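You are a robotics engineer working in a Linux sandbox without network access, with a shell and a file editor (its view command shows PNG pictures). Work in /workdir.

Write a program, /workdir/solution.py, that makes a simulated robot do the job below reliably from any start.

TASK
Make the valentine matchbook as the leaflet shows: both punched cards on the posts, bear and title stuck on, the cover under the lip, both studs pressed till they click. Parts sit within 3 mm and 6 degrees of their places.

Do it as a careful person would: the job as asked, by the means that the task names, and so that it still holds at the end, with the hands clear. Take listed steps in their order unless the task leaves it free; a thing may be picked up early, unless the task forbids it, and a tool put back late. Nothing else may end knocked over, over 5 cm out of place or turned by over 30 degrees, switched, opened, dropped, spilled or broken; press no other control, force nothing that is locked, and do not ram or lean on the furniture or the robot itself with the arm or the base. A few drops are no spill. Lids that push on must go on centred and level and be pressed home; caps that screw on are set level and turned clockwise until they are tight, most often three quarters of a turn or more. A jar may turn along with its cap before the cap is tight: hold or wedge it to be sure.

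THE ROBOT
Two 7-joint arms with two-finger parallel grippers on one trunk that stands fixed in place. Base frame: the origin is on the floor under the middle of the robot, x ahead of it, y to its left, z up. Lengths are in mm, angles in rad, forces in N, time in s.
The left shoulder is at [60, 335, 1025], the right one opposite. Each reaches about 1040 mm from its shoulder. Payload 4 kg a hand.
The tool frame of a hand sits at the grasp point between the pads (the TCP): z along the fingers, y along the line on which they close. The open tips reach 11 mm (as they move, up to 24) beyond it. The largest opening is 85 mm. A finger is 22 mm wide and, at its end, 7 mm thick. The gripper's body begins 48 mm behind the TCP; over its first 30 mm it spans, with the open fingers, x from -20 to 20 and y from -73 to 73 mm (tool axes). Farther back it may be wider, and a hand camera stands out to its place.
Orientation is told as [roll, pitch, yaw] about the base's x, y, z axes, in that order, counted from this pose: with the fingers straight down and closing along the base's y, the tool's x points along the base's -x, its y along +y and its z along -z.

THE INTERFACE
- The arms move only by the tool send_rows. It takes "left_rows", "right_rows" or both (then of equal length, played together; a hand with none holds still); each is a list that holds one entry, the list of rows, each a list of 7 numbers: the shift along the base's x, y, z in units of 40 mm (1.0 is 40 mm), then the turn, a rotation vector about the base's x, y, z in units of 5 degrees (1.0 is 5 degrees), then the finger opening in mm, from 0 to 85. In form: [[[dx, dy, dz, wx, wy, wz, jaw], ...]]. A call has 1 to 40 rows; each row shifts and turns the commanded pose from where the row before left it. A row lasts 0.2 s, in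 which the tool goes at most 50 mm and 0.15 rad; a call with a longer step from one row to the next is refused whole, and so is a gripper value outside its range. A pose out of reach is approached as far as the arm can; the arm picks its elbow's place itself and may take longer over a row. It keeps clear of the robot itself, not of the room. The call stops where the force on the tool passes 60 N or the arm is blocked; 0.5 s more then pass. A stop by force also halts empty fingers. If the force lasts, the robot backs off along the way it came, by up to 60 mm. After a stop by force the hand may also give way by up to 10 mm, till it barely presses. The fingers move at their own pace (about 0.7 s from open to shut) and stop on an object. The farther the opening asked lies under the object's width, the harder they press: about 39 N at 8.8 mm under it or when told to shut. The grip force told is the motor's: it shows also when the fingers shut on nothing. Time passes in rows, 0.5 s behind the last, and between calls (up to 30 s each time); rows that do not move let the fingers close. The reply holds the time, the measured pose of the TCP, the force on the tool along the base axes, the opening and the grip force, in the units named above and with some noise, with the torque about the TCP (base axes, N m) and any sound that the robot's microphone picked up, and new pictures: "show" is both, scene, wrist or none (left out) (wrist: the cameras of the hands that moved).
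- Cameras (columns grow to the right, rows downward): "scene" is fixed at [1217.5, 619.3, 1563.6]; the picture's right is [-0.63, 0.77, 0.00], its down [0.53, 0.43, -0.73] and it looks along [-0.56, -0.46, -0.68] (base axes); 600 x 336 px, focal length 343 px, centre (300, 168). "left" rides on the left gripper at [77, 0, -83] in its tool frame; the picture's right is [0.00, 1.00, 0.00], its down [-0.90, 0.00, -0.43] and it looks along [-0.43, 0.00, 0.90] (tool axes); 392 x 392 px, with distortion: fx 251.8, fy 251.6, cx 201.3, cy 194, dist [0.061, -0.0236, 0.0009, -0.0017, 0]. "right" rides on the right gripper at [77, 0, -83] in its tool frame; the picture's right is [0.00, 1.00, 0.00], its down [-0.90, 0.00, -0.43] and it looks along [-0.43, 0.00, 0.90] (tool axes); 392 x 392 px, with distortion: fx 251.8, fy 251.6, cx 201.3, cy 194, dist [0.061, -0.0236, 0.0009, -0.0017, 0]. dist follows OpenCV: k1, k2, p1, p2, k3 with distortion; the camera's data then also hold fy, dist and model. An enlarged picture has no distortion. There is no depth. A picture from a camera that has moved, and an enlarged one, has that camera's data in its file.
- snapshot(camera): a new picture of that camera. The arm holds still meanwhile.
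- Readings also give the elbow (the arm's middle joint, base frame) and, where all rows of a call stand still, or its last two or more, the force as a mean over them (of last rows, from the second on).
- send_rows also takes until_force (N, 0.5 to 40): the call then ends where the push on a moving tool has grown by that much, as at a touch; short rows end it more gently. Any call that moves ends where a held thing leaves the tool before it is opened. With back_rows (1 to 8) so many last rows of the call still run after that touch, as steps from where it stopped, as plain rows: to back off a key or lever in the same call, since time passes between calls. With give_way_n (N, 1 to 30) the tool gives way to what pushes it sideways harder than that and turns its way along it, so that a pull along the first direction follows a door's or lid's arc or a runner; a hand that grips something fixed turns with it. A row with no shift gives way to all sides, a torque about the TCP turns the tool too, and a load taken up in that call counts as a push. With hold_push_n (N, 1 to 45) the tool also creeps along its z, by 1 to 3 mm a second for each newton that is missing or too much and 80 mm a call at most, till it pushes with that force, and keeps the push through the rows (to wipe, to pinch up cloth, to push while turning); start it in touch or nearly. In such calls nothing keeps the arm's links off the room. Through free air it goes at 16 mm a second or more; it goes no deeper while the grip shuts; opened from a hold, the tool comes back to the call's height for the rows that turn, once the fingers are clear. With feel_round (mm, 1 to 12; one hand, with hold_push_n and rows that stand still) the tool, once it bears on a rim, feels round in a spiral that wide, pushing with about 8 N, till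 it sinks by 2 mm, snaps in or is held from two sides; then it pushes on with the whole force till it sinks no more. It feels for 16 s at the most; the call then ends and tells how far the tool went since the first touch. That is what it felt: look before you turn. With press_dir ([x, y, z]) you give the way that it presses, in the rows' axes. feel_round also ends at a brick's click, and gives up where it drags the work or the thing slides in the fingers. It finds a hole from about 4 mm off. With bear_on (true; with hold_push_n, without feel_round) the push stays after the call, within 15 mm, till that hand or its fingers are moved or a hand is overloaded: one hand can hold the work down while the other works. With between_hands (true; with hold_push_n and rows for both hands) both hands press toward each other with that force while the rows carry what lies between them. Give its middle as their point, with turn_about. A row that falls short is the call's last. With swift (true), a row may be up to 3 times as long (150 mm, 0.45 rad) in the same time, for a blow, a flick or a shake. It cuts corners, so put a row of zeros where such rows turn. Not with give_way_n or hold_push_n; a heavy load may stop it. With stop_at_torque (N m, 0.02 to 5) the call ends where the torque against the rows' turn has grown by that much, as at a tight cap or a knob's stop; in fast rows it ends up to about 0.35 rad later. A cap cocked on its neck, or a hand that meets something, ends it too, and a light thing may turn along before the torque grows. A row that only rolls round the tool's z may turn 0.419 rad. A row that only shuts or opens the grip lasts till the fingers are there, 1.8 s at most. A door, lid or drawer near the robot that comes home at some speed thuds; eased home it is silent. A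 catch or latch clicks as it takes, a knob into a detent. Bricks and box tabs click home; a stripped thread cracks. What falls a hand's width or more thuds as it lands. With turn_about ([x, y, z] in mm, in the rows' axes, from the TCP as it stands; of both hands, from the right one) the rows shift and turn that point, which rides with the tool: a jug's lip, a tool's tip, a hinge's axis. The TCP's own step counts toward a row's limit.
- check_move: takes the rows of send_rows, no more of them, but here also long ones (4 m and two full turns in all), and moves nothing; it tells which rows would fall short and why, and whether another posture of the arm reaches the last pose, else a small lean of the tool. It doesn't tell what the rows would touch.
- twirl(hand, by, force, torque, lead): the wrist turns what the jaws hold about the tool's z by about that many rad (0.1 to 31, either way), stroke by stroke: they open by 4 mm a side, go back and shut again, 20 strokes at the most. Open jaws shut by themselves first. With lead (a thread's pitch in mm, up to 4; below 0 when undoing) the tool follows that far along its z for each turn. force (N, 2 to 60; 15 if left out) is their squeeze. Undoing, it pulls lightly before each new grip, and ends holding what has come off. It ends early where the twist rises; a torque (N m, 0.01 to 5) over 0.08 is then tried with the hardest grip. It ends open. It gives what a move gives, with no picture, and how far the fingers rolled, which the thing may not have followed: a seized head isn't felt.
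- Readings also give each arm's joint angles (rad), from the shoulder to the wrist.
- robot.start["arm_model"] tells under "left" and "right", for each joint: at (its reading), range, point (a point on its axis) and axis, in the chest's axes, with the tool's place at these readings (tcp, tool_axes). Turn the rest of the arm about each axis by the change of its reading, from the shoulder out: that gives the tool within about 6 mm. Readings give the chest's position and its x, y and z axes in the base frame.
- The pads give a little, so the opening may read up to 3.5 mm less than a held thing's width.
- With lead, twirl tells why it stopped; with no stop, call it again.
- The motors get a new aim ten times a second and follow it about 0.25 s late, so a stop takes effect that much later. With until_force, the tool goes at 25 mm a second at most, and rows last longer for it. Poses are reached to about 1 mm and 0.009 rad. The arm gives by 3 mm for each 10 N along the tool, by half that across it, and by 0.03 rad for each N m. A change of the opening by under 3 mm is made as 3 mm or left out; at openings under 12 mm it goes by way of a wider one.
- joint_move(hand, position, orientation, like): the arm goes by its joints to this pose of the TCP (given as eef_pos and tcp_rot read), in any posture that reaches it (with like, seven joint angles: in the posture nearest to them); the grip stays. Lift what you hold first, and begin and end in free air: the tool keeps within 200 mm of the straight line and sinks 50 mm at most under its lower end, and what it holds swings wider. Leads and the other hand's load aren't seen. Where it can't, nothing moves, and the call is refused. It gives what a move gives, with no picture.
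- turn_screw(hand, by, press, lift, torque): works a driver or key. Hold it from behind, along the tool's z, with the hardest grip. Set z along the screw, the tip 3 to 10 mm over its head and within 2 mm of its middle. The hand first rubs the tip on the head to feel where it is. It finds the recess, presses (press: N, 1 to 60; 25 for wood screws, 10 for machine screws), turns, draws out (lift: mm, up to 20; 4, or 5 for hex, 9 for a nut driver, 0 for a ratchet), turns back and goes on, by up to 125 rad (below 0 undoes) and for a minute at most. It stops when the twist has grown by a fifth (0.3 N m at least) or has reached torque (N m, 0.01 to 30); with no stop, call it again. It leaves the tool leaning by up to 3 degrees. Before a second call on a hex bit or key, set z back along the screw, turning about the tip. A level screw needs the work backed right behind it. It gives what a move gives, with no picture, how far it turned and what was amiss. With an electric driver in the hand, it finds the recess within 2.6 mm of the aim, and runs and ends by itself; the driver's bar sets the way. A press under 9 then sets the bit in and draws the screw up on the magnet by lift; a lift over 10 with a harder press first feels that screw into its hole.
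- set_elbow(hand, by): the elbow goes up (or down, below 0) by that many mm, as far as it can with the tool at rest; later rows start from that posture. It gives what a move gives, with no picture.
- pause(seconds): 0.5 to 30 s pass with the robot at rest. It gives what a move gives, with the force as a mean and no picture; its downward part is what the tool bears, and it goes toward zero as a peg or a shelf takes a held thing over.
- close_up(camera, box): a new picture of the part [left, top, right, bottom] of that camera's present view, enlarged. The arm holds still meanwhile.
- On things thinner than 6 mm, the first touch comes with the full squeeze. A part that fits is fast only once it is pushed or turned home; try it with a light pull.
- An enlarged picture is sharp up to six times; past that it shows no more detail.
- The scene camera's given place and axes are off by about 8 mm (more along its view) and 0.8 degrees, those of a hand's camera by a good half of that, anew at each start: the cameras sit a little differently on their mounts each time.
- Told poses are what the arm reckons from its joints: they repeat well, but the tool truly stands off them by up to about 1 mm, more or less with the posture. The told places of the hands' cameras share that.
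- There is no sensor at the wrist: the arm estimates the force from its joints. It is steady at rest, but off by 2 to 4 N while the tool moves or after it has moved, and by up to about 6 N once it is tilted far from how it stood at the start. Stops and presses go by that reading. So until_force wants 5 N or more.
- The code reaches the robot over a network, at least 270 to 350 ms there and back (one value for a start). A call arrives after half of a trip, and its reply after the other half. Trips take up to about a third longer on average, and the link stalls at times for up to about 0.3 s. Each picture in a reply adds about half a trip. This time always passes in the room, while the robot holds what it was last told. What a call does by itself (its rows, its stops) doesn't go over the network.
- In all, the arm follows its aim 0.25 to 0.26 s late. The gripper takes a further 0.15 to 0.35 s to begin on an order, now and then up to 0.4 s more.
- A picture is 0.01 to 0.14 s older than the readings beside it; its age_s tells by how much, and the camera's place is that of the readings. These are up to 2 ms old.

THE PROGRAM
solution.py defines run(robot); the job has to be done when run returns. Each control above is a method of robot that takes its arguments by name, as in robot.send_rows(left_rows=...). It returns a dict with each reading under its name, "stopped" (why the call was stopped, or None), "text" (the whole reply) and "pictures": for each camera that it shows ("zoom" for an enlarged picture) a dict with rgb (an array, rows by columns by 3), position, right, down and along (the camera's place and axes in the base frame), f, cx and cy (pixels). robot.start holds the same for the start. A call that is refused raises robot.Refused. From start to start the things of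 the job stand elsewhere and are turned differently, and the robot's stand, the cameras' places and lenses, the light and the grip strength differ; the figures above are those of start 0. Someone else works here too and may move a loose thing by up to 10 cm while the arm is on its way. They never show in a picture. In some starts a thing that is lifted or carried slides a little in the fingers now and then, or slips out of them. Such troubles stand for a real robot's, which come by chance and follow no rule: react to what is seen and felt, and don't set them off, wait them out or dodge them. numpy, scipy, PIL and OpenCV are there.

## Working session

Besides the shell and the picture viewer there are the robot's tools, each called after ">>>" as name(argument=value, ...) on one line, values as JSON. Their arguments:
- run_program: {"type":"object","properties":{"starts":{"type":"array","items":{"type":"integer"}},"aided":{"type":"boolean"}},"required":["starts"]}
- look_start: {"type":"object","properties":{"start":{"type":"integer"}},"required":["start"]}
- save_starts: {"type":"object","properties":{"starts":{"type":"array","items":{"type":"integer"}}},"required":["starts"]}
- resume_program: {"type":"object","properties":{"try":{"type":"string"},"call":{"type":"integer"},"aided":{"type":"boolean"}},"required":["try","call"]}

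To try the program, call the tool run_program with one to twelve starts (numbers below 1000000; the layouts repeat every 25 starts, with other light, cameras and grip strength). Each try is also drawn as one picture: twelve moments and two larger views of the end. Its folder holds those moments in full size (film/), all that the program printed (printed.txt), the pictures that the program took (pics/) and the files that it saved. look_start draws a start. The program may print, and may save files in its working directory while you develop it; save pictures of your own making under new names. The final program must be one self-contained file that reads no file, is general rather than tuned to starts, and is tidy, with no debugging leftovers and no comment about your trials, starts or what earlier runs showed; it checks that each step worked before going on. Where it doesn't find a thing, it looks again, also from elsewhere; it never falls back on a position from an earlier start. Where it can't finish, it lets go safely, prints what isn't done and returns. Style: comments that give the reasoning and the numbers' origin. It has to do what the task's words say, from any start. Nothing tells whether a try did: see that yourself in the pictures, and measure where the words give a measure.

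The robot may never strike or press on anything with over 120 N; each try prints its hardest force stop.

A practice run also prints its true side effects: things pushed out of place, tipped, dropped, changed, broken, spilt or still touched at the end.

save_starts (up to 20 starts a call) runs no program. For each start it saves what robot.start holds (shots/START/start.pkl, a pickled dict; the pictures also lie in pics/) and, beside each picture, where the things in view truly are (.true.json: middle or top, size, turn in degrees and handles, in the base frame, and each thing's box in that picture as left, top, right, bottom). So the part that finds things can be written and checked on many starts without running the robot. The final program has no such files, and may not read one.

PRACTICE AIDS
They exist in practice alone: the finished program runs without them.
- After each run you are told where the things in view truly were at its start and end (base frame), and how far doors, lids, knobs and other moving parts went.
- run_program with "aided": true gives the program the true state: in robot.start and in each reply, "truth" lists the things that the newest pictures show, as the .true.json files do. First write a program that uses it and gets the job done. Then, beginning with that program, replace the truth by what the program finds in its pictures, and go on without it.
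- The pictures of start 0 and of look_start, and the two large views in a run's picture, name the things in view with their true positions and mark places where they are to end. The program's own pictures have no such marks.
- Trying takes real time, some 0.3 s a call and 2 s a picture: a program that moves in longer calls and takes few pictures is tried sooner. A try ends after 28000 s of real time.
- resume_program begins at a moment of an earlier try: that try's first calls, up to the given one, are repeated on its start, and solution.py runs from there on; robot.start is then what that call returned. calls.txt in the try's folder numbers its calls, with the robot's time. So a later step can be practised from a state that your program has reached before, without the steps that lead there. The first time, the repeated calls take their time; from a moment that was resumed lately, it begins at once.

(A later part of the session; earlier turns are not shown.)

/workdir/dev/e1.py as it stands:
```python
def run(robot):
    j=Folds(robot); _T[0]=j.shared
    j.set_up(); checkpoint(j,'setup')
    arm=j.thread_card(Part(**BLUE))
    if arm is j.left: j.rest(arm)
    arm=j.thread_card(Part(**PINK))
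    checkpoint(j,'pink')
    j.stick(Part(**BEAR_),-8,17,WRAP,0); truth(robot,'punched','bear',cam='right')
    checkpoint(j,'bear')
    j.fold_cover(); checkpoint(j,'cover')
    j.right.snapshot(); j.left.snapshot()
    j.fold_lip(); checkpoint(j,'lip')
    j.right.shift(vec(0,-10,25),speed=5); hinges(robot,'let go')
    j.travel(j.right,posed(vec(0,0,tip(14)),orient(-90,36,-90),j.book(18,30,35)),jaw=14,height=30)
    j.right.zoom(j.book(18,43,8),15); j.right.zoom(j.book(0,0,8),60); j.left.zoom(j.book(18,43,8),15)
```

```bash
cd /workdir; ls; wc -l src/*.py dev/*.py; cat dev/build.sh; cat src/a_base.py
```

```text
__pycache__
dev
pics
runs
shots
solution.py
src
start0
  375 src/a_base.py
   92 src/b_kit.py
  119 src/c_job.py
  157 src/d_parts.py
   90 src/e_folds.py
   91 dev/base.py
   53 dev/dbg.py
   15 dev/e1.py
    7 dev/e2.py
   11 dev/hh.py
   16 dev/lay.py
   12 dev/mont.py
   19 dev/off.py
   11 dev/stitch.py
   20 dev/util.py
 1088 total
#!/bin/bash
# build.sh [experiment] [run checkpoint]: the latter two embed a saved state and print the call to resume from
cd /workdir; cat src/*.py dev/dbg.py ${1:-dev/e1.py} > solution.py
if [ -n "$2" ]; then python3 - "$2" "$3" <<'P'
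import sys,json,glob,re
d=glob.glob(f'/workdir/runs/{sys.argv[1]}*')[0]
st=[s for s in map(json.loads,open(d+'/state.jsonl')) if s['name']==sys.argv[2]][-1]
open('/workdir/solution.py','a').write(f'\nSTATE={st!r}\n')
print(d,st['time']); print(''.join(l for l in open(d+'/calls.txt') if f"{st['time']}" in l)[:400])
P
fi
python3 -m py_compile solution.py && python3 -m pyflakes solution.py 2>/dev/null; true
"""Make the valentine matchbook: cards on the posts, bear, cover, lip, studs, title.

Lengths are in mm, angles in degrees, forces in N.  Places on the book are given in the book's frame:
origin in the middle of the back panel's upper face, y along the wrap toward the lip, z up.
The sizes of the parts were measured in enlarged pictures, their places on the book in the leaflet.
"""
import itertools

import cv2
import numpy as np
from scipy.ndimage import gaussian_filter1d, map_coordinates
from scipy.optimize import least_squares
from scipy.spatial.transform import Rotation

UP = np.array([0.0, 0.0, 1.0])
DOWN = np.diag([-1.0, 1.0, -1.0])           # tool axes at roll = pitch = yaw = 0
CAMERA = np.array([77.0, 0.0, -83.0])       # the hand camera's place in the tool frame
WRIST, REACH = 309.0, 722.0                 # arm model: wrist behind the TCP; shoulder to wrist is 731 at most
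YAW_RANGE = {"left": (-35.0, 305.0), "right": (-305.0, 25.0)}   # what the last joint allows
POSTURE = (-40, 25, -45, 80, 20, 85, 100)   # joint angles at rest; the right arm's are counted as a mirror image


class Failure(Exception):
    """A step could not be done; the text says what was seen or felt."""


# ---------------------------------------------------------------- geometry

def vec(*values):
    return np.array(values, float)


def turn(rotvec):
    return Rotation.from_rotvec(np.radians(rotvec)).as_matrix()


def rotvec(matrix):
    return np.degrees(Rotation.from_matrix(matrix).as_rotvec())


def heading(angle):
    return vec(np.cos(np.radians(angle)), np.sin(np.radians(angle)), 0)


def bearing(direction):
    return np.degrees(np.arctan2(direction[1], direction[0]))


def orient(yaw, tilt=0.0, toward=0.0):
    """Tool axes for fingers pointing down at this yaw, the wrist then leant by tilt toward a bearing."""
    return turn(tilt * heading(toward + 90)) @ turn(yaw * UP) @ DOWN


def tip(opening):
    """How far the finger tips lie beyond the TCP: 11 mm open, 24.5 shut, on a 57.5 mm link."""
    return np.sqrt(57.5 ** 2 - (37 - (85.4 - opening) / 2) ** 2) - 33


class Frame:
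    """A place with axes; calling it turns local coordinates into the base frame."""

    def __init__(self, origin, axes=np.eye(3)):
        self.origin, self.axes = np.array(origin, float), axes

    def __call__(self, *point):
        return self.origin + np.asarray(point[0] if len(point) == 1 else point, float) @ self.axes.T

    def local(self, points):
        return (np.asarray(points, float) - self.origin) @ self.axes

    def moved(self, shift, spin=(0, 0, 0)):
        return Frame(self(shift), self.axes @ turn(spin))

    def seen_from(self, other):
        return Frame(other.local(self.origin), other.axes.T @ self.axes)

    def carried_by(self, other):
        return Frame(other(self.origin), other.axes @ self.axes)

    @property
    def yaw(self):
        return bearing(self.axes[:, 0])

    def level(self):
        return Frame(self.origin, turn(self.yaw * UP))


def posed(anchor, axes, point):
    """The pose that brings a point of the tool (anchor) to a point of the room."""
    return Frame(point - axes @ anchor, axes)


def raised(frame, by):
    return Frame(frame.origin + by * UP, frame.axes)


def carrying(held, place):
    """The pose that brings a part, which sits in the tool's frame as `held`, to a place."""
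    return Frame((0, 0, 0)).seen_from(held).carried_by(place)


# ---------------------------------------------------------------- pictures

class Picture:
    """A picture whose camera pose is corrected by the calibration of the hand that took it."""

    def __init__(self, data, arm):
        self.data, self.arm = data, arm
        self.rgb = data["rgb"].astype(np.float32)
        axes = np.column_stack([data["right"], data["down"], data["along"]])
        self.told = Frame(data["position"], Rotation.from_matrix(axes).as_matrix())
        self.eye = self.mounted(arm.mount, arm.bias)

    def mounted(self, mount, bias):
        return Frame(self.told.origin + bias, self.told.axes).moved(mount[:3], mount[3:])

    def pixels(self, points):
        d, local = self.data, self.eye.local(points)
        depth = np.maximum(local[..., 2], 1.0)
        x, y = np.clip(local[..., 0] / depth, -1.2, 1.2), np.clip(local[..., 1] / depth, -1.2, 1.2)
        k1, k2, p1, p2, k3 = d["dist"] if d.get("dist") is not None else np.zeros(5)
        r2 = x * x + y * y
        gain = 1 + r2 * (k1 + r2 * (k2 + r2 * k3))
        u = x * gain + 2 * p1 * x * y + p2 * (r2 + 2 * x * x)
        v = y * gain + p1 * (r2 + 2 * y * y) + 2 * p2 * x * y
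        return np.stack([d["cx"] + d["f"] * u, d["cy"] + d.get("fy", d["f"]) * v], -1)

    def sample(self, image, points):
        """Values of a one-channel image at 3-D points; NaN outside the picture."""
        px = self.pixels(points) - 0.5
        return map_coordinates(image, [px[..., 1], px[..., 0]], order=1, cval=np.nan)

    def pixel_size(self, point):
        return np.linalg.norm(point - self.eye.origin) / self.data["f"]

    def red(self):
        """The mat is dark blue-green, so every part stands out from it in the red channel."""
        return self.rgb[..., 0]

    def likeness(self, points):
        """Brightest where the colour is that found at these points. Shadows count a third as much as hue."""
        own = [np.nanmedian(self.sample(self.rgb[..., k], points)) for k in range(3)]
        change = cv2.GaussianBlur(self.rgb, (0, 0), 0.8) - np.nan_to_num(own).astype(np.float32)
        return -np.linalg.norm(change - 0.67 * change.mean(2, keepdims=True), axis=2)


def plane_grid(frame, half_x, half_y, step):
    x, y = np.meshgrid(np.arange(-half_x, half_x + step / 2, step),
                       np.arange(-half_y, half_y + step / 2, step), indexing="ij")
    return frame(np.stack([x, y, 0 * x], -1))


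class Outline:
    """Points along a flat part's edge, on its upper face, with their outward normals."""

    def __init__(self, corners, thickness, holes=(), spacing=2.0, margin=2.0):
        corners = np.array([(x, y, 0.0) for x, y in corners]).reshape(-1, 3)
        points, normals = [], []
        for a, b in zip(corners, np.roll(corners, -1, 0)):
            length = np.linalg.norm(b - a)
            inset = min(margin, length / 3)
            for s in np.linspace(inset, length - inset, max(1, int(length / spacing))):
                points.append(a + (b - a) * s / length)
                normals.append(np.cross(b - a, UP) / length)
        for (x, y, radius), angle in itertools.product(holes, range(0, 360, 20)):
            points.append(vec(x, y, 0) + radius * heading(angle))
            normals.append(-heading(angle))
        self.corners, self.thickness = corners, thickness
        self.points, self.normals = np.array(points), np.array(normals)


def box(x0, x1, y0, y1):
    return [(x0, y0), (x1, y0), (x1, y1), (x0, y1)]


def trace(picture, image, frame, outline, reach):
    """Look up to `reach` across the outline for the step from bright inside to dark outside.

    Gives which points found one, the rays to it in the camera's axes, and each one's uncertainty.
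    """
    pixel = picture.pixel_size(frame.origin)
    blur = max(reach / 8, pixel)
    s = np.arange(-reach - 2 * blur, reach + 2 * blur, blur / 2)
    lines = outline.points[:, None] + s[:, None] * outline.normals[:, None]
    profile = picture.sample(image, frame(lines))
    seen = np.isfinite(profile).all(1)
    fall = -gaussian_filter1d(np.nan_to_num(profile), 2, axis=1, order=1, mode="nearest")
    rows, peak = np.arange(len(fall)), fall[:, 3:-3].argmax(1) + 3
    before, top, after = (fall[rows, peak + k] for k in (-1, 0, 1))
    seen &= (top >= before) & (top >= after) & (top > 0)
    if seen.any():
        seen &= top > 0.3 * np.percentile(top[seen], 75)
    offset = s[peak] + blur / 4 * (before - after) / np.minimum(before - 2 * top + after, -1e-6)
    found = outline.points + offset[:, None] * outline.normals
    # An edge that faces the camera shows its cut side too, which may pass for part or for ground.
    view = frame.local(picture.eye.origin) - outline.points
    side = outline.thickness * np.maximum((view * outline.normals).sum(1) / view[:, 2], 0)
    found -= 0.5 * side[:, None] * outline.normals
    return seen, picture.eye.local(frame(found[seen])), (max(reach / 8, 0.5 * pixel, 0.1) + side)[seen]


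def misfit(eye, frame, outline, seen, rays, sigma):
    """By how many sigmas the traced rays miss the outline when the part lies at `frame`."""
    eye = eye.seen_from(frame)
    rays = rays @ eye.axes.T
    hits = eye.origin - rays * (eye.origin[2] / rays[:, 2:])
    return ((hits - outline.points[seen]) * outline.normals[seen]).sum(1) / sigma


def tamed(residuals):
    """Cauchy weighting, so that edges of fingers, shadows or print do not pull a fit."""
    return np.sign(residuals) * np.sqrt(np.log1p(residuals ** 2))


FLAT = vec(20, 20, 0.01, 0.01, 0.01, 20)    # how free each of x, y, z and the three turns is in a fit


def fit(picture, image, frame, outline, reach=8.0, freedom=FLAT):
    """Draw an outline onto a part's edges, coarse to fine. Gives its frame and the points that agree."""
    change, agree = np.zeros(6), np.zeros(len(outline.points), bool)
    finest = max(min(reach, 1.2), 3 * picture.pixel_size(frame.origin))
    for r in np.geomspace(max(reach, finest), finest, 4):
        edges = trace(picture, image, frame.moved(change[:3], change[3:]), outline, r)
        if edges[0].sum() < 8:
            return frame, agree

        def errors(c):
            return misfit(picture.eye, frame.moved(c[:3], c[3:]), outline, *edges)

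        change = least_squares(lambda c: np.r_[tamed(errors(c)), c / freedom], change,
                               x_scale=np.minimum(freedom, 1), method="lm").x
    agree[np.flatnonzero(edges[0])[np.abs(errors(change)) < 2.5]] = True
    return frame.moved(change[:3], change[3:]), agree


# ---------------------------------------------------------------- arms

class Arm:
    """One arm, worked in base coordinates that are corrected by its own small `bias`."""

    def __init__(self, robot, side, shared):
        self.robot, self.side, self.shared = robot, side, shared
        sign = 1 if side == "left" else -1
        self.shoulder = vec(60, sign * 335, 1025)
        self.home = Frame((480, sign * 420, 1100), orient(sign * 90))     # higher than anything on the table
        self.lens = robot.start["pictures"][side]
        self.mount, self.bias = np.zeros(6), np.zeros(3)
        self.jaw = 85.0
        self.aim = self.tool

    def reading(self, name):
        return self.shared["reply"][f"{self.side}_{name}"]

    @property
    def tool(self):
        return Frame(self.reading("eef_pos") + self.bias,
                     Rotation.from_euler("xyz", self.reading("tcp_rot")).as_matrix() @ DOWN)

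    @property
    def support(self):
        """The upward force on the tool."""
        return self.reading("ft_force")[2]

    def lean_and_yaw(self, axes):
        """Split an orientation into a lean and a yaw within the wrist's range, so turns go the right way round."""
        back = -axes[:, 2]
        lean = np.degrees(np.arccos(np.clip(back[2], -1, 1))) * heading(bearing(back) + 90)
        yaw = bearing((turn(-lean) @ axes @ DOWN)[:, 0])
        middle = np.mean(YAW_RANGE[self.side])
        return np.r_[lean[:2], middle + (yaw - middle + 180) % 360 - 180]

    def reaches(self, pose):
        low, high = YAW_RANGE[self.side]
        return (np.linalg.norm(pose(0, 0, -WRIST) - self.shoulder) < REACH
                and low <= self.lean_and_yaw(pose.axes)[2] <= high)

    def rows_to(self, pose, speed):
        """Rows of `speed` mm and at most 7.5 degrees from the present aim to a pose."""
        start, a, b = self.aim.origin, self.lean_and_yaw(self.aim.axes), self.lean_and_yaw(pose.axes)
        count = int(max(np.linalg.norm(pose.origin - start) / speed, np.linalg.norm(b - a) / 7.5)) + 1
        rows = []
        for part in np.linspace(0, 1, count + 1)[1:]:
            angles = a + (b - a) * part
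            step = Frame(start + (pose.origin - start) * part, turn(vec(*angles[:2], 0)) @ orient(angles[2]))
            rows.append([*(step.origin - self.aim.origin) / 40, *rotvec(step.axes @ self.aim.axes.T) / 5, self.jaw])
            self.aim = step
        return rows

    def send(self, rows, rest=1):
        rows = np.array(rows + [[0] * 6 + [self.jaw]] * rest, float).tolist()
        for first in range(0, len(rows), 40):
            reply = self.robot.send_rows(**{f"{self.side}_rows": [rows[first:first + 40]]})
            self.shared["reply"] = reply
            self.shared["snaps"] += "heard: snap" in reply["text"]
            log_reply(self, reply)
            if reply["stopped"]:
                self.aim = self.tool
                return reply["stopped"]
        return None

    def follow(self, *poses, speed=35.0, rest=1):
        """Go on from the commanded pose, as is right while touching something."""
        return self.send([row for pose in poses for row in self.rows_to(pose, speed)], rest)

    def play(self, steps, speed):
        """Follow (pose, opening) pairs."""
        rows = []
        for pose, self.jaw in steps:
            rows += self.rows_to(pose, speed)
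        return self.send(rows, rest=2)

    def unwind(self):
        """Take up the rest pose with the elbow out and every joint far from its ends."""
        angles = Rotation.from_matrix(self.home.axes @ DOWN).as_euler("xyz")
        self.shared["reply"] = self.robot.joint_move(hand=self.side, position=self.home.origin.tolist(),
                                                     orientation=angles.tolist(), like=np.radians(POSTURE).tolist())
        log("unwound", self.side, np.degrees(self.reading("joint angles")).round(), self.reading("elbow"))
        self.aim = self.tool

    def shift(self, by, speed=10.0, rest=1):
        return self.follow(Frame(self.aim.origin + by, self.aim.axes), speed=speed, rest=rest)

    def go(self, *poses, speed=35.0, jaw=None):
        """Go through free air, from the measured pose so that errors do not add up."""
        self.aim = self.tool
        self.jaw = self.jaw if jaw is None else jaw
        return self.follow(*poses, speed=speed)

    def lower(self, pose, *heights):
        """Come down over a pose by way of these heights.

        Joint friction scatters each stop by about 0.3 mm, so only half of what is left gets corrected.
        """
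        self.go(raised(pose, heights[0]), speed=10)
        for height in heights[1:]:
            error = self.tool.seen_from(self.aim)
            self.aim = self.aim.moved(error.origin / 2, rotvec(error.axes) / 2)
            self.follow(raised(pose, height), speed=2)

    def grip(self, opening):
        self.jaw = opening
        self.send([], rest=5)
        return self.reading("grip_width")

    def press(self, force, point=None, step=2.0, depth=40.0):
        """Sink until the tool bears `force` more than now. Says whether it does.

        A force stop would make the other hand give way too, so this goes by steps. The arm yields
        aslant under load and would drag the loose wrap; each step takes that drift back.
        """
        base, start = self.support, self.tool.origin
        for _ in range(int(depth / step)):
            load = self.support - base
            if load >= force:
                return True
            drift = (start - self.tool.origin) * vec(1, 1, 0)
            self.shift(0.6 * drift - UP * step, speed=1.0, rest=2)
        return self.support - base >= force

    def snapshot(self):
        return Picture(self.robot.snapshot(camera=self.side)["pictures"][self.side], self)

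    def zoom(self, points, margin=10.0):
        """An enlarged picture that holds these points with a margin in mm around them."""
        tool = self.tool
        axes = tool.axes @ np.column_stack([(0, 1, 0), (-0.902, 0, -0.431), (-0.431, 0, 0.902)])
        view = Picture(dict(self.lens, position=tool(CAMERA) - self.bias,
                            right=axes[:, 0], down=axes[:, 1], along=axes[:, 2]), self)
        points, size = np.atleast_2d(points), view.rgb.shape[0]
        px = np.clip(view.pixels(points), 0, size)
        half = np.ptp(px, axis=0).max() / 2 + margin / view.pixel_size(points.mean(0))
        half = int(np.clip(half, size / 12 + 1, size / 2))
        u, v = np.clip((px.min(0) + px.max(0)) / 2, half, size - half).astype(int).tolist()
        reply = self.robot.close_up(camera=self.side, box=[u - half, v - half, u + half, v + half])
        return Picture(reply["pictures"]["zoom"], self)
```

```bash
cd /workdir; cat src/b_kit.py src/c_job.py
```

```text
# ---------------------------------------------------------------- the kit

WRAP_Z = 769.0                              # first guess of the wrap's height; each hand then feels it
MAT, TABLE = -11.0, -19.0                   # heights under the wrap's upper face
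WRAP = Outline(box(-35, 35, -147, 82), 1.0, spacing=3)
POSTS, POST_TOP = ((18, 43), (-18, 43)), 6.6
CLOSED = Outline(box(-35, 35, -52.5, 52.5), 7.0, spacing=3)
SOCKETS = Outline([], 0.0, holes=[(18, 0, 1.3), (-18, 0, 1.3)])
HOLDERS, HOLDER_TOP = ((-75, -160), (-75, -205)), 3.0
CARD = Outline(box(-29, 29, -48, 48), 1.2, holes=[(-18, 41, 3), (18, 41, 3)])
TITLE = Outline([(-28, -7), (28, -7), (28, 7), (-28, 7), (-20.4, 0)], 2.0)
BEAR = Outline([(-7.5, -32), (-2.8, -31.5), (-0.5, -29), (6.8, -28.1), (8.2, -26), (8.5, -23), (11.2, -19.8),
                (10.6, -18.3), (7.8, -17.8), (7.4, -13), (12.4, -4.6), (12.7, -0.7), (9, 5.1), (9.4, 15.5),
                (5.2, 16.9), (4.6, 26.1), (6, 30.4), (4.2, 32.1), (-0.8, 30.3), (-5.9, 32.2), (-7.6, 30.3),
                (-5.9, 25.6), (-6.2, 17.1), (-9.4, 15.8), (-9.4, 3.7), (-12, 0.9), (-12.8, -2.3), (-9.4, -10.8),
                (-6.8, -13.1), (-7.4, -18.1), (-11.2, -21.9), (-9.2, -24.3), (-10, -26), (-9.4, -30.5)], 2.4)

# Boxes (x0, x1, y0, y1, top, slant in x per height) that a hand keeps out of: table, board, the craft
# things behind the board, and the leaflet's slanting stand on its left with the ribs that prop it.
ROOM = [(-160, 900, -900, 900, TABLE, 0), (-105, 95, -300, 240, MAT, 0), (150, 900, -900, 900, 40, 0),
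        (-135, -62, 258, 750, 250, 0.52), (-60, 110, 330, 750, 250, 0)]


class Part:
    """A flat part: its bed on the board, where to look first, and its place on the book."""

    def __init__(self, name, outline, bed, place):
        self.name, self.outline, self.bed, self.place = name, outline, vec(*bed), vec(*place)
        self.half = np.abs(outline.corners).max(0)[:2]
        self.width = 2 * self.half[0]       # every part is pinched across x
        self.frame = self.face = None       # where it was last seen, and its print as seen there


def hand_balls(opening):
    """Points and balls (x, y, z, radius) that stand for fingers, links, body, camera and wrist, in the tool frame."""
    end, half = tip(opening), opening / 2
    fingers = [(x, side * (half + out), end - back, 0) for x in (-11, -4, 4, 11) for side in (-1, 1)
               for out, back in ((0, 0), (7, 0), (7, 6), (14, 12), (14, 24))]
    links = [(0, side * (half / 2 + 30), -30, 18) for side in (-1, 1)]
    body = [(0, y, -63, 24) for y in (-50, -17, 17, 50)]
    return np.array(fingers + links + body + [(77, 0, -95, 25)] + [(0, 0, z, 46) for z in range(-125, -310, -45)])


def clearance(pose, opening, boxes):
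    """The least distance between a hand and boxes that stand on the ground; pose and boxes share one frame."""
    balls, boxes = hand_balls(opening), np.array(boxes, float)
    x, y, z = pose(balls[:, :3]).T[..., None]
    x0, x1, y0, y1, top, slant = boxes.T
    gaps = np.stack([np.maximum(x0 + slant * z - x, x - x1 - slant * z), np.maximum(y0 - y, y - y1), z - top])
    distance = np.linalg.norm(np.maximum(gaps, 0), axis=0) + np.minimum(gaps.max(0), 0)
    return (distance - balls[:, 3:]).min()


def pinch(point, axes, opening, depth):
    """The pose in which the pads close round `point` and their lowest corner is `depth` under it."""
    slope = axes[2, 0]
    low = np.clip(25 * slope, -11, 11)      # the more the hand leans, the nearer its low corner the pad bears
    return posed(vec(-low, 0, tip(opening)), axes, point - UP * (depth - (11 - abs(low)) * abs(slope)))


def paint(corners, size, step, yaw):
    """A polygon as a mask on a square plane_grid, turned by yaw."""
    corners = np.array(corners)[:, :2] @ turn(yaw * UP)[:2, :2].T
    mask = np.zeros((int(2 * size / step + 1.5),) * 2, np.uint8)
    cv2.fillPoly(mask, [np.round(((corners + size) / step)[:, ::-1] * 16).astype(np.int32)], 1, shift=4)
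    return mask


def flatten(picture, image, frame, half_x, half_y, step):
    """A plane as seen from straight above; what is out of view gets the picture's median."""
    blur = max(0.5, 0.4 * step / picture.pixel_size(frame.origin))
    flat = picture.sample(cv2.GaussianBlur(image, (0, 0), blur), plane_grid(frame, half_x, half_y, step))
    return np.nan_to_num(flat, nan=np.median(image)).astype(np.float32)


def search(picture, image, around, half, outline, yaws, step=2.0, rim=8.0):
    """Where on a plane a bright shape with a dark rim fits best. Gives its frame and the correlation."""
    size = np.ceil((np.linalg.norm(outline.corners, axis=1).max() + rim) / step) * step
    flat = flatten(picture, image, around, half[0] + size, half[1] + size, step)
    disc = cv2.getStructuringElement(cv2.MORPH_ELLIPSE, (int(2 * rim / step) + 1,) * 2)
    best = (around, -1.0)
    for yaw in yaws:
        shape = paint(outline.corners, size, step, yaw)
        score = cv2.matchTemplate(flat, shape.astype(np.float32), cv2.TM_CCOEFF_NORMED,
                                  mask=cv2.dilate(shape, disc).astype(np.float32))
        score = np.where(np.abs(score) <= 1, score, 0)
        i, j = np.unravel_index(score.argmax(), score.shape)
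        if score[i, j] > best[1]:
            best = (around.moved(vec(i * step - half[0], j * step - half[1], 0), yaw * UP), float(score[i, j]))
    return best


# ---------------------------------------------------------------- the job

CORNER = vec(-11, 0, tip(0))                # the low corner of shut fingers when the camera is on the upper side
PRESSER = orient(118, 60, 118)              # the left hand's thin way in beside the right one, clear of the stand
CALIBRATION_VIEWS = {                       # yaw, distance, lean, bearing of the lean, place along the wrap
    "right": [(-10, 280, 0, 180, -60), (-270, 230, 10, -90, -60), (-180, 200, 25, 180, -30), (-90, 140, 20, -90, 30)],
    "left": [(10, 280, 0, 180, 0), (270, 230, 10, 135, -30), (180, 200, 25, 180, -30), (90, 140, 15, 135, 20)]}


class Bench:
    """The two arms at the board: getting about, and finding the wrap."""

    def __init__(self, robot):
        self.shared = {"reply": robot.start, "snaps": 0}
        self.left, self.right = Arm(robot, "left", self.shared), Arm(robot, "right", self.shared)
        self.board = self.book = None       # the wrap where it first lay, and where it lies now

    def free(self, arm, pose, opening, boxes=(), margin=1.0):
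        return arm.reaches(pose) and clearance(pose.seen_from(self.board), opening, ROOM + list(boxes)) > margin

    def gate(self):
        """The left hand's way in and out, in front of the leaflet stand."""
        return Frame(self.board(-150, 130, 220), orient(70))

    def travel(self, arm, pose, jaw=None, height=55.0):
        """Go up, over and down, with the finger tips at least `height` over the wrap on the way."""
        here, level = arm.tool, self.board.origin[2] + height + 24
        path = [raised(here, level - here.origin[2])] if here.origin[2] < level else []
        if arm is self.left and (self.board.local(here.origin)[1] > 260) != (self.board.local(pose.origin)[1] > 260):
            path.append(self.gate())
        if pose.origin[2] < level:
            path.append(raised(pose, level - pose.origin[2]))
        if arm.go(*path, pose, jaw=jaw):
            raise Failure(f"the {arm.side} hand met something on its way")

    def rest(self, arm, jaw=None):
        self.travel(arm, arm.home, jaw)
        log("rest", arm.side, np.degrees(arm.reading("joint angles")).round())

    def viewpoint(self, arm, target, yaw, distance, lean=0.0, toward=None, aside=10.0):
        """A pose with the target `distance` from the camera and `aside` degrees off the fingers' direction.

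        The wrist leans toward the shoulder, or as asked, by as much more as reach and room need.
        """
        toward = bearing(arm.shoulder - target) if toward is None else toward
        anchor = CAMERA + distance * (turn(vec(0, -aside, 0)) @ UP)
        for more, swing in itertools.product(range(0, 45, 3), (0, -25, 25)):
            pose = posed(anchor, orient(yaw, lean + more, toward + swing), target)
            if self.free(arm, pose, 85, margin=12):
                return pose
        raise Failure(f"the {arm.side} hand cannot look at {np.round(target)}")

    def find_wrap(self):
        """Find the long bright wrap on the dark board, from high above."""
        for y in (-60, -200, 60):
            self.right.go(Frame((560, y, 1090), orient(-20, 10, 180)))
            picture = self.right.snapshot()
            frame, score = search(picture, picture.red(), Frame((640, y, WRAP_Z)), (159, 219), WRAP,
                                  range(-24, 25, 3), step=3, rim=18)
            frame, agree = fit(picture, picture.red(), frame, WRAP)
            log("wrap coarse", frame, score, agree.mean())
            if score > 0.7 and agree.mean() > 0.6:
                self.book = self.board = frame
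                return
        raise Failure("the wrap is not to be seen on the table")

    def calibrate(self, arm):
        """Find how the camera sits on its mount, from views of the wrap and a touch. Gives the wrap's frame."""
        shots = []
        for yaw, distance, lean, toward, y in CALIBRATION_VIEWS[arm.side]:
            self.travel(arm, self.viewpoint(arm, self.book(0, y, 0), yaw, distance, lean, toward, aside=18), jaw=85)
            picture = arm.zoom(self.book(WRAP.corners), margin=18)
            frame, agree = fit(picture, picture.red(), self.book, WRAP, 14, vec(20, 20, 5, 0.5, 0.5, 5))
            log("view", arm.side, yaw, frame, agree.mean())
            if agree.mean() > 0.45:
                shots.append((picture, trace(picture, picture.red(), frame, WRAP, 2.0)))
        if len(shots) < 3:
            raise Failure(f"the {arm.side} camera does not show the wrap well enough")
        seen = self.solve_mount(shots, self.book, 20.0)[1]
        axes = orient(-90, 30, -90) if arm is self.right else PRESSER
        self.travel(arm, posed(CORNER, axes, seen(0, -10, 7)), jaw=0)
        if not arm.press(5, depth=20):
            raise Failure("the wrap is not felt where it is seen")
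        height = arm.tool(CORNER)[2] + 0.3  # pad and card give that much under 5 N
        log("felt", seen, height, arm.reading("ft_force"))
        arm.shift(15 * UP)
        arm.mount, wrap = self.solve_mount(shots, raised(seen, height - seen.origin[2]), 0.1)
        return wrap

    @staticmethod
    def solve_mount(shots, guess, height_error):
        # Unknowns and their spreads: the mount, the wrap's place and yaw, and the arm's own error in each view.
        spread = np.r_[4, 4, 10, [0.3] * 3, 20, 20, height_error, 5, ([0.4] * 3 + [0.05] * 3) * len(shots)]

        def wrap(c):
            return guess.level().moved(c[6:9], c[9] * UP)

        def errors(c):
            return np.concatenate([misfit(p.mounted(c[:6] + own, 0), wrap(c), WRAP, *edges)
                                   for (p, edges), own in zip(shots, c[10:].reshape(-1, 6))])

        c = np.zeros(len(spread))
        for weigh in (lambda r: r / 3, tamed):
            c = least_squares(lambda c: np.r_[weigh(errors(c)), c / spread], c, x_scale=spread, method="lm").x
        log("mount", c[:6], wrap(c), "rms", np.median(np.abs(errors(c))))
        return c[:6], wrap(c)

    def set_up(self):
        """Find the wrap and bring both hands to agree on where it is."""
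        for arm in (self.left, self.right):
            arm.go(raised(arm.tool, arm.home.origin[2] - arm.tool.origin[2]))
            arm.unwind()
        self.find_wrap()
        self.book = self.board = self.calibrate(self.right)
        self.rest(self.right)
        self.left.bias = self.book.origin - self.calibrate(self.left).origin
        self.rest(self.left)
```

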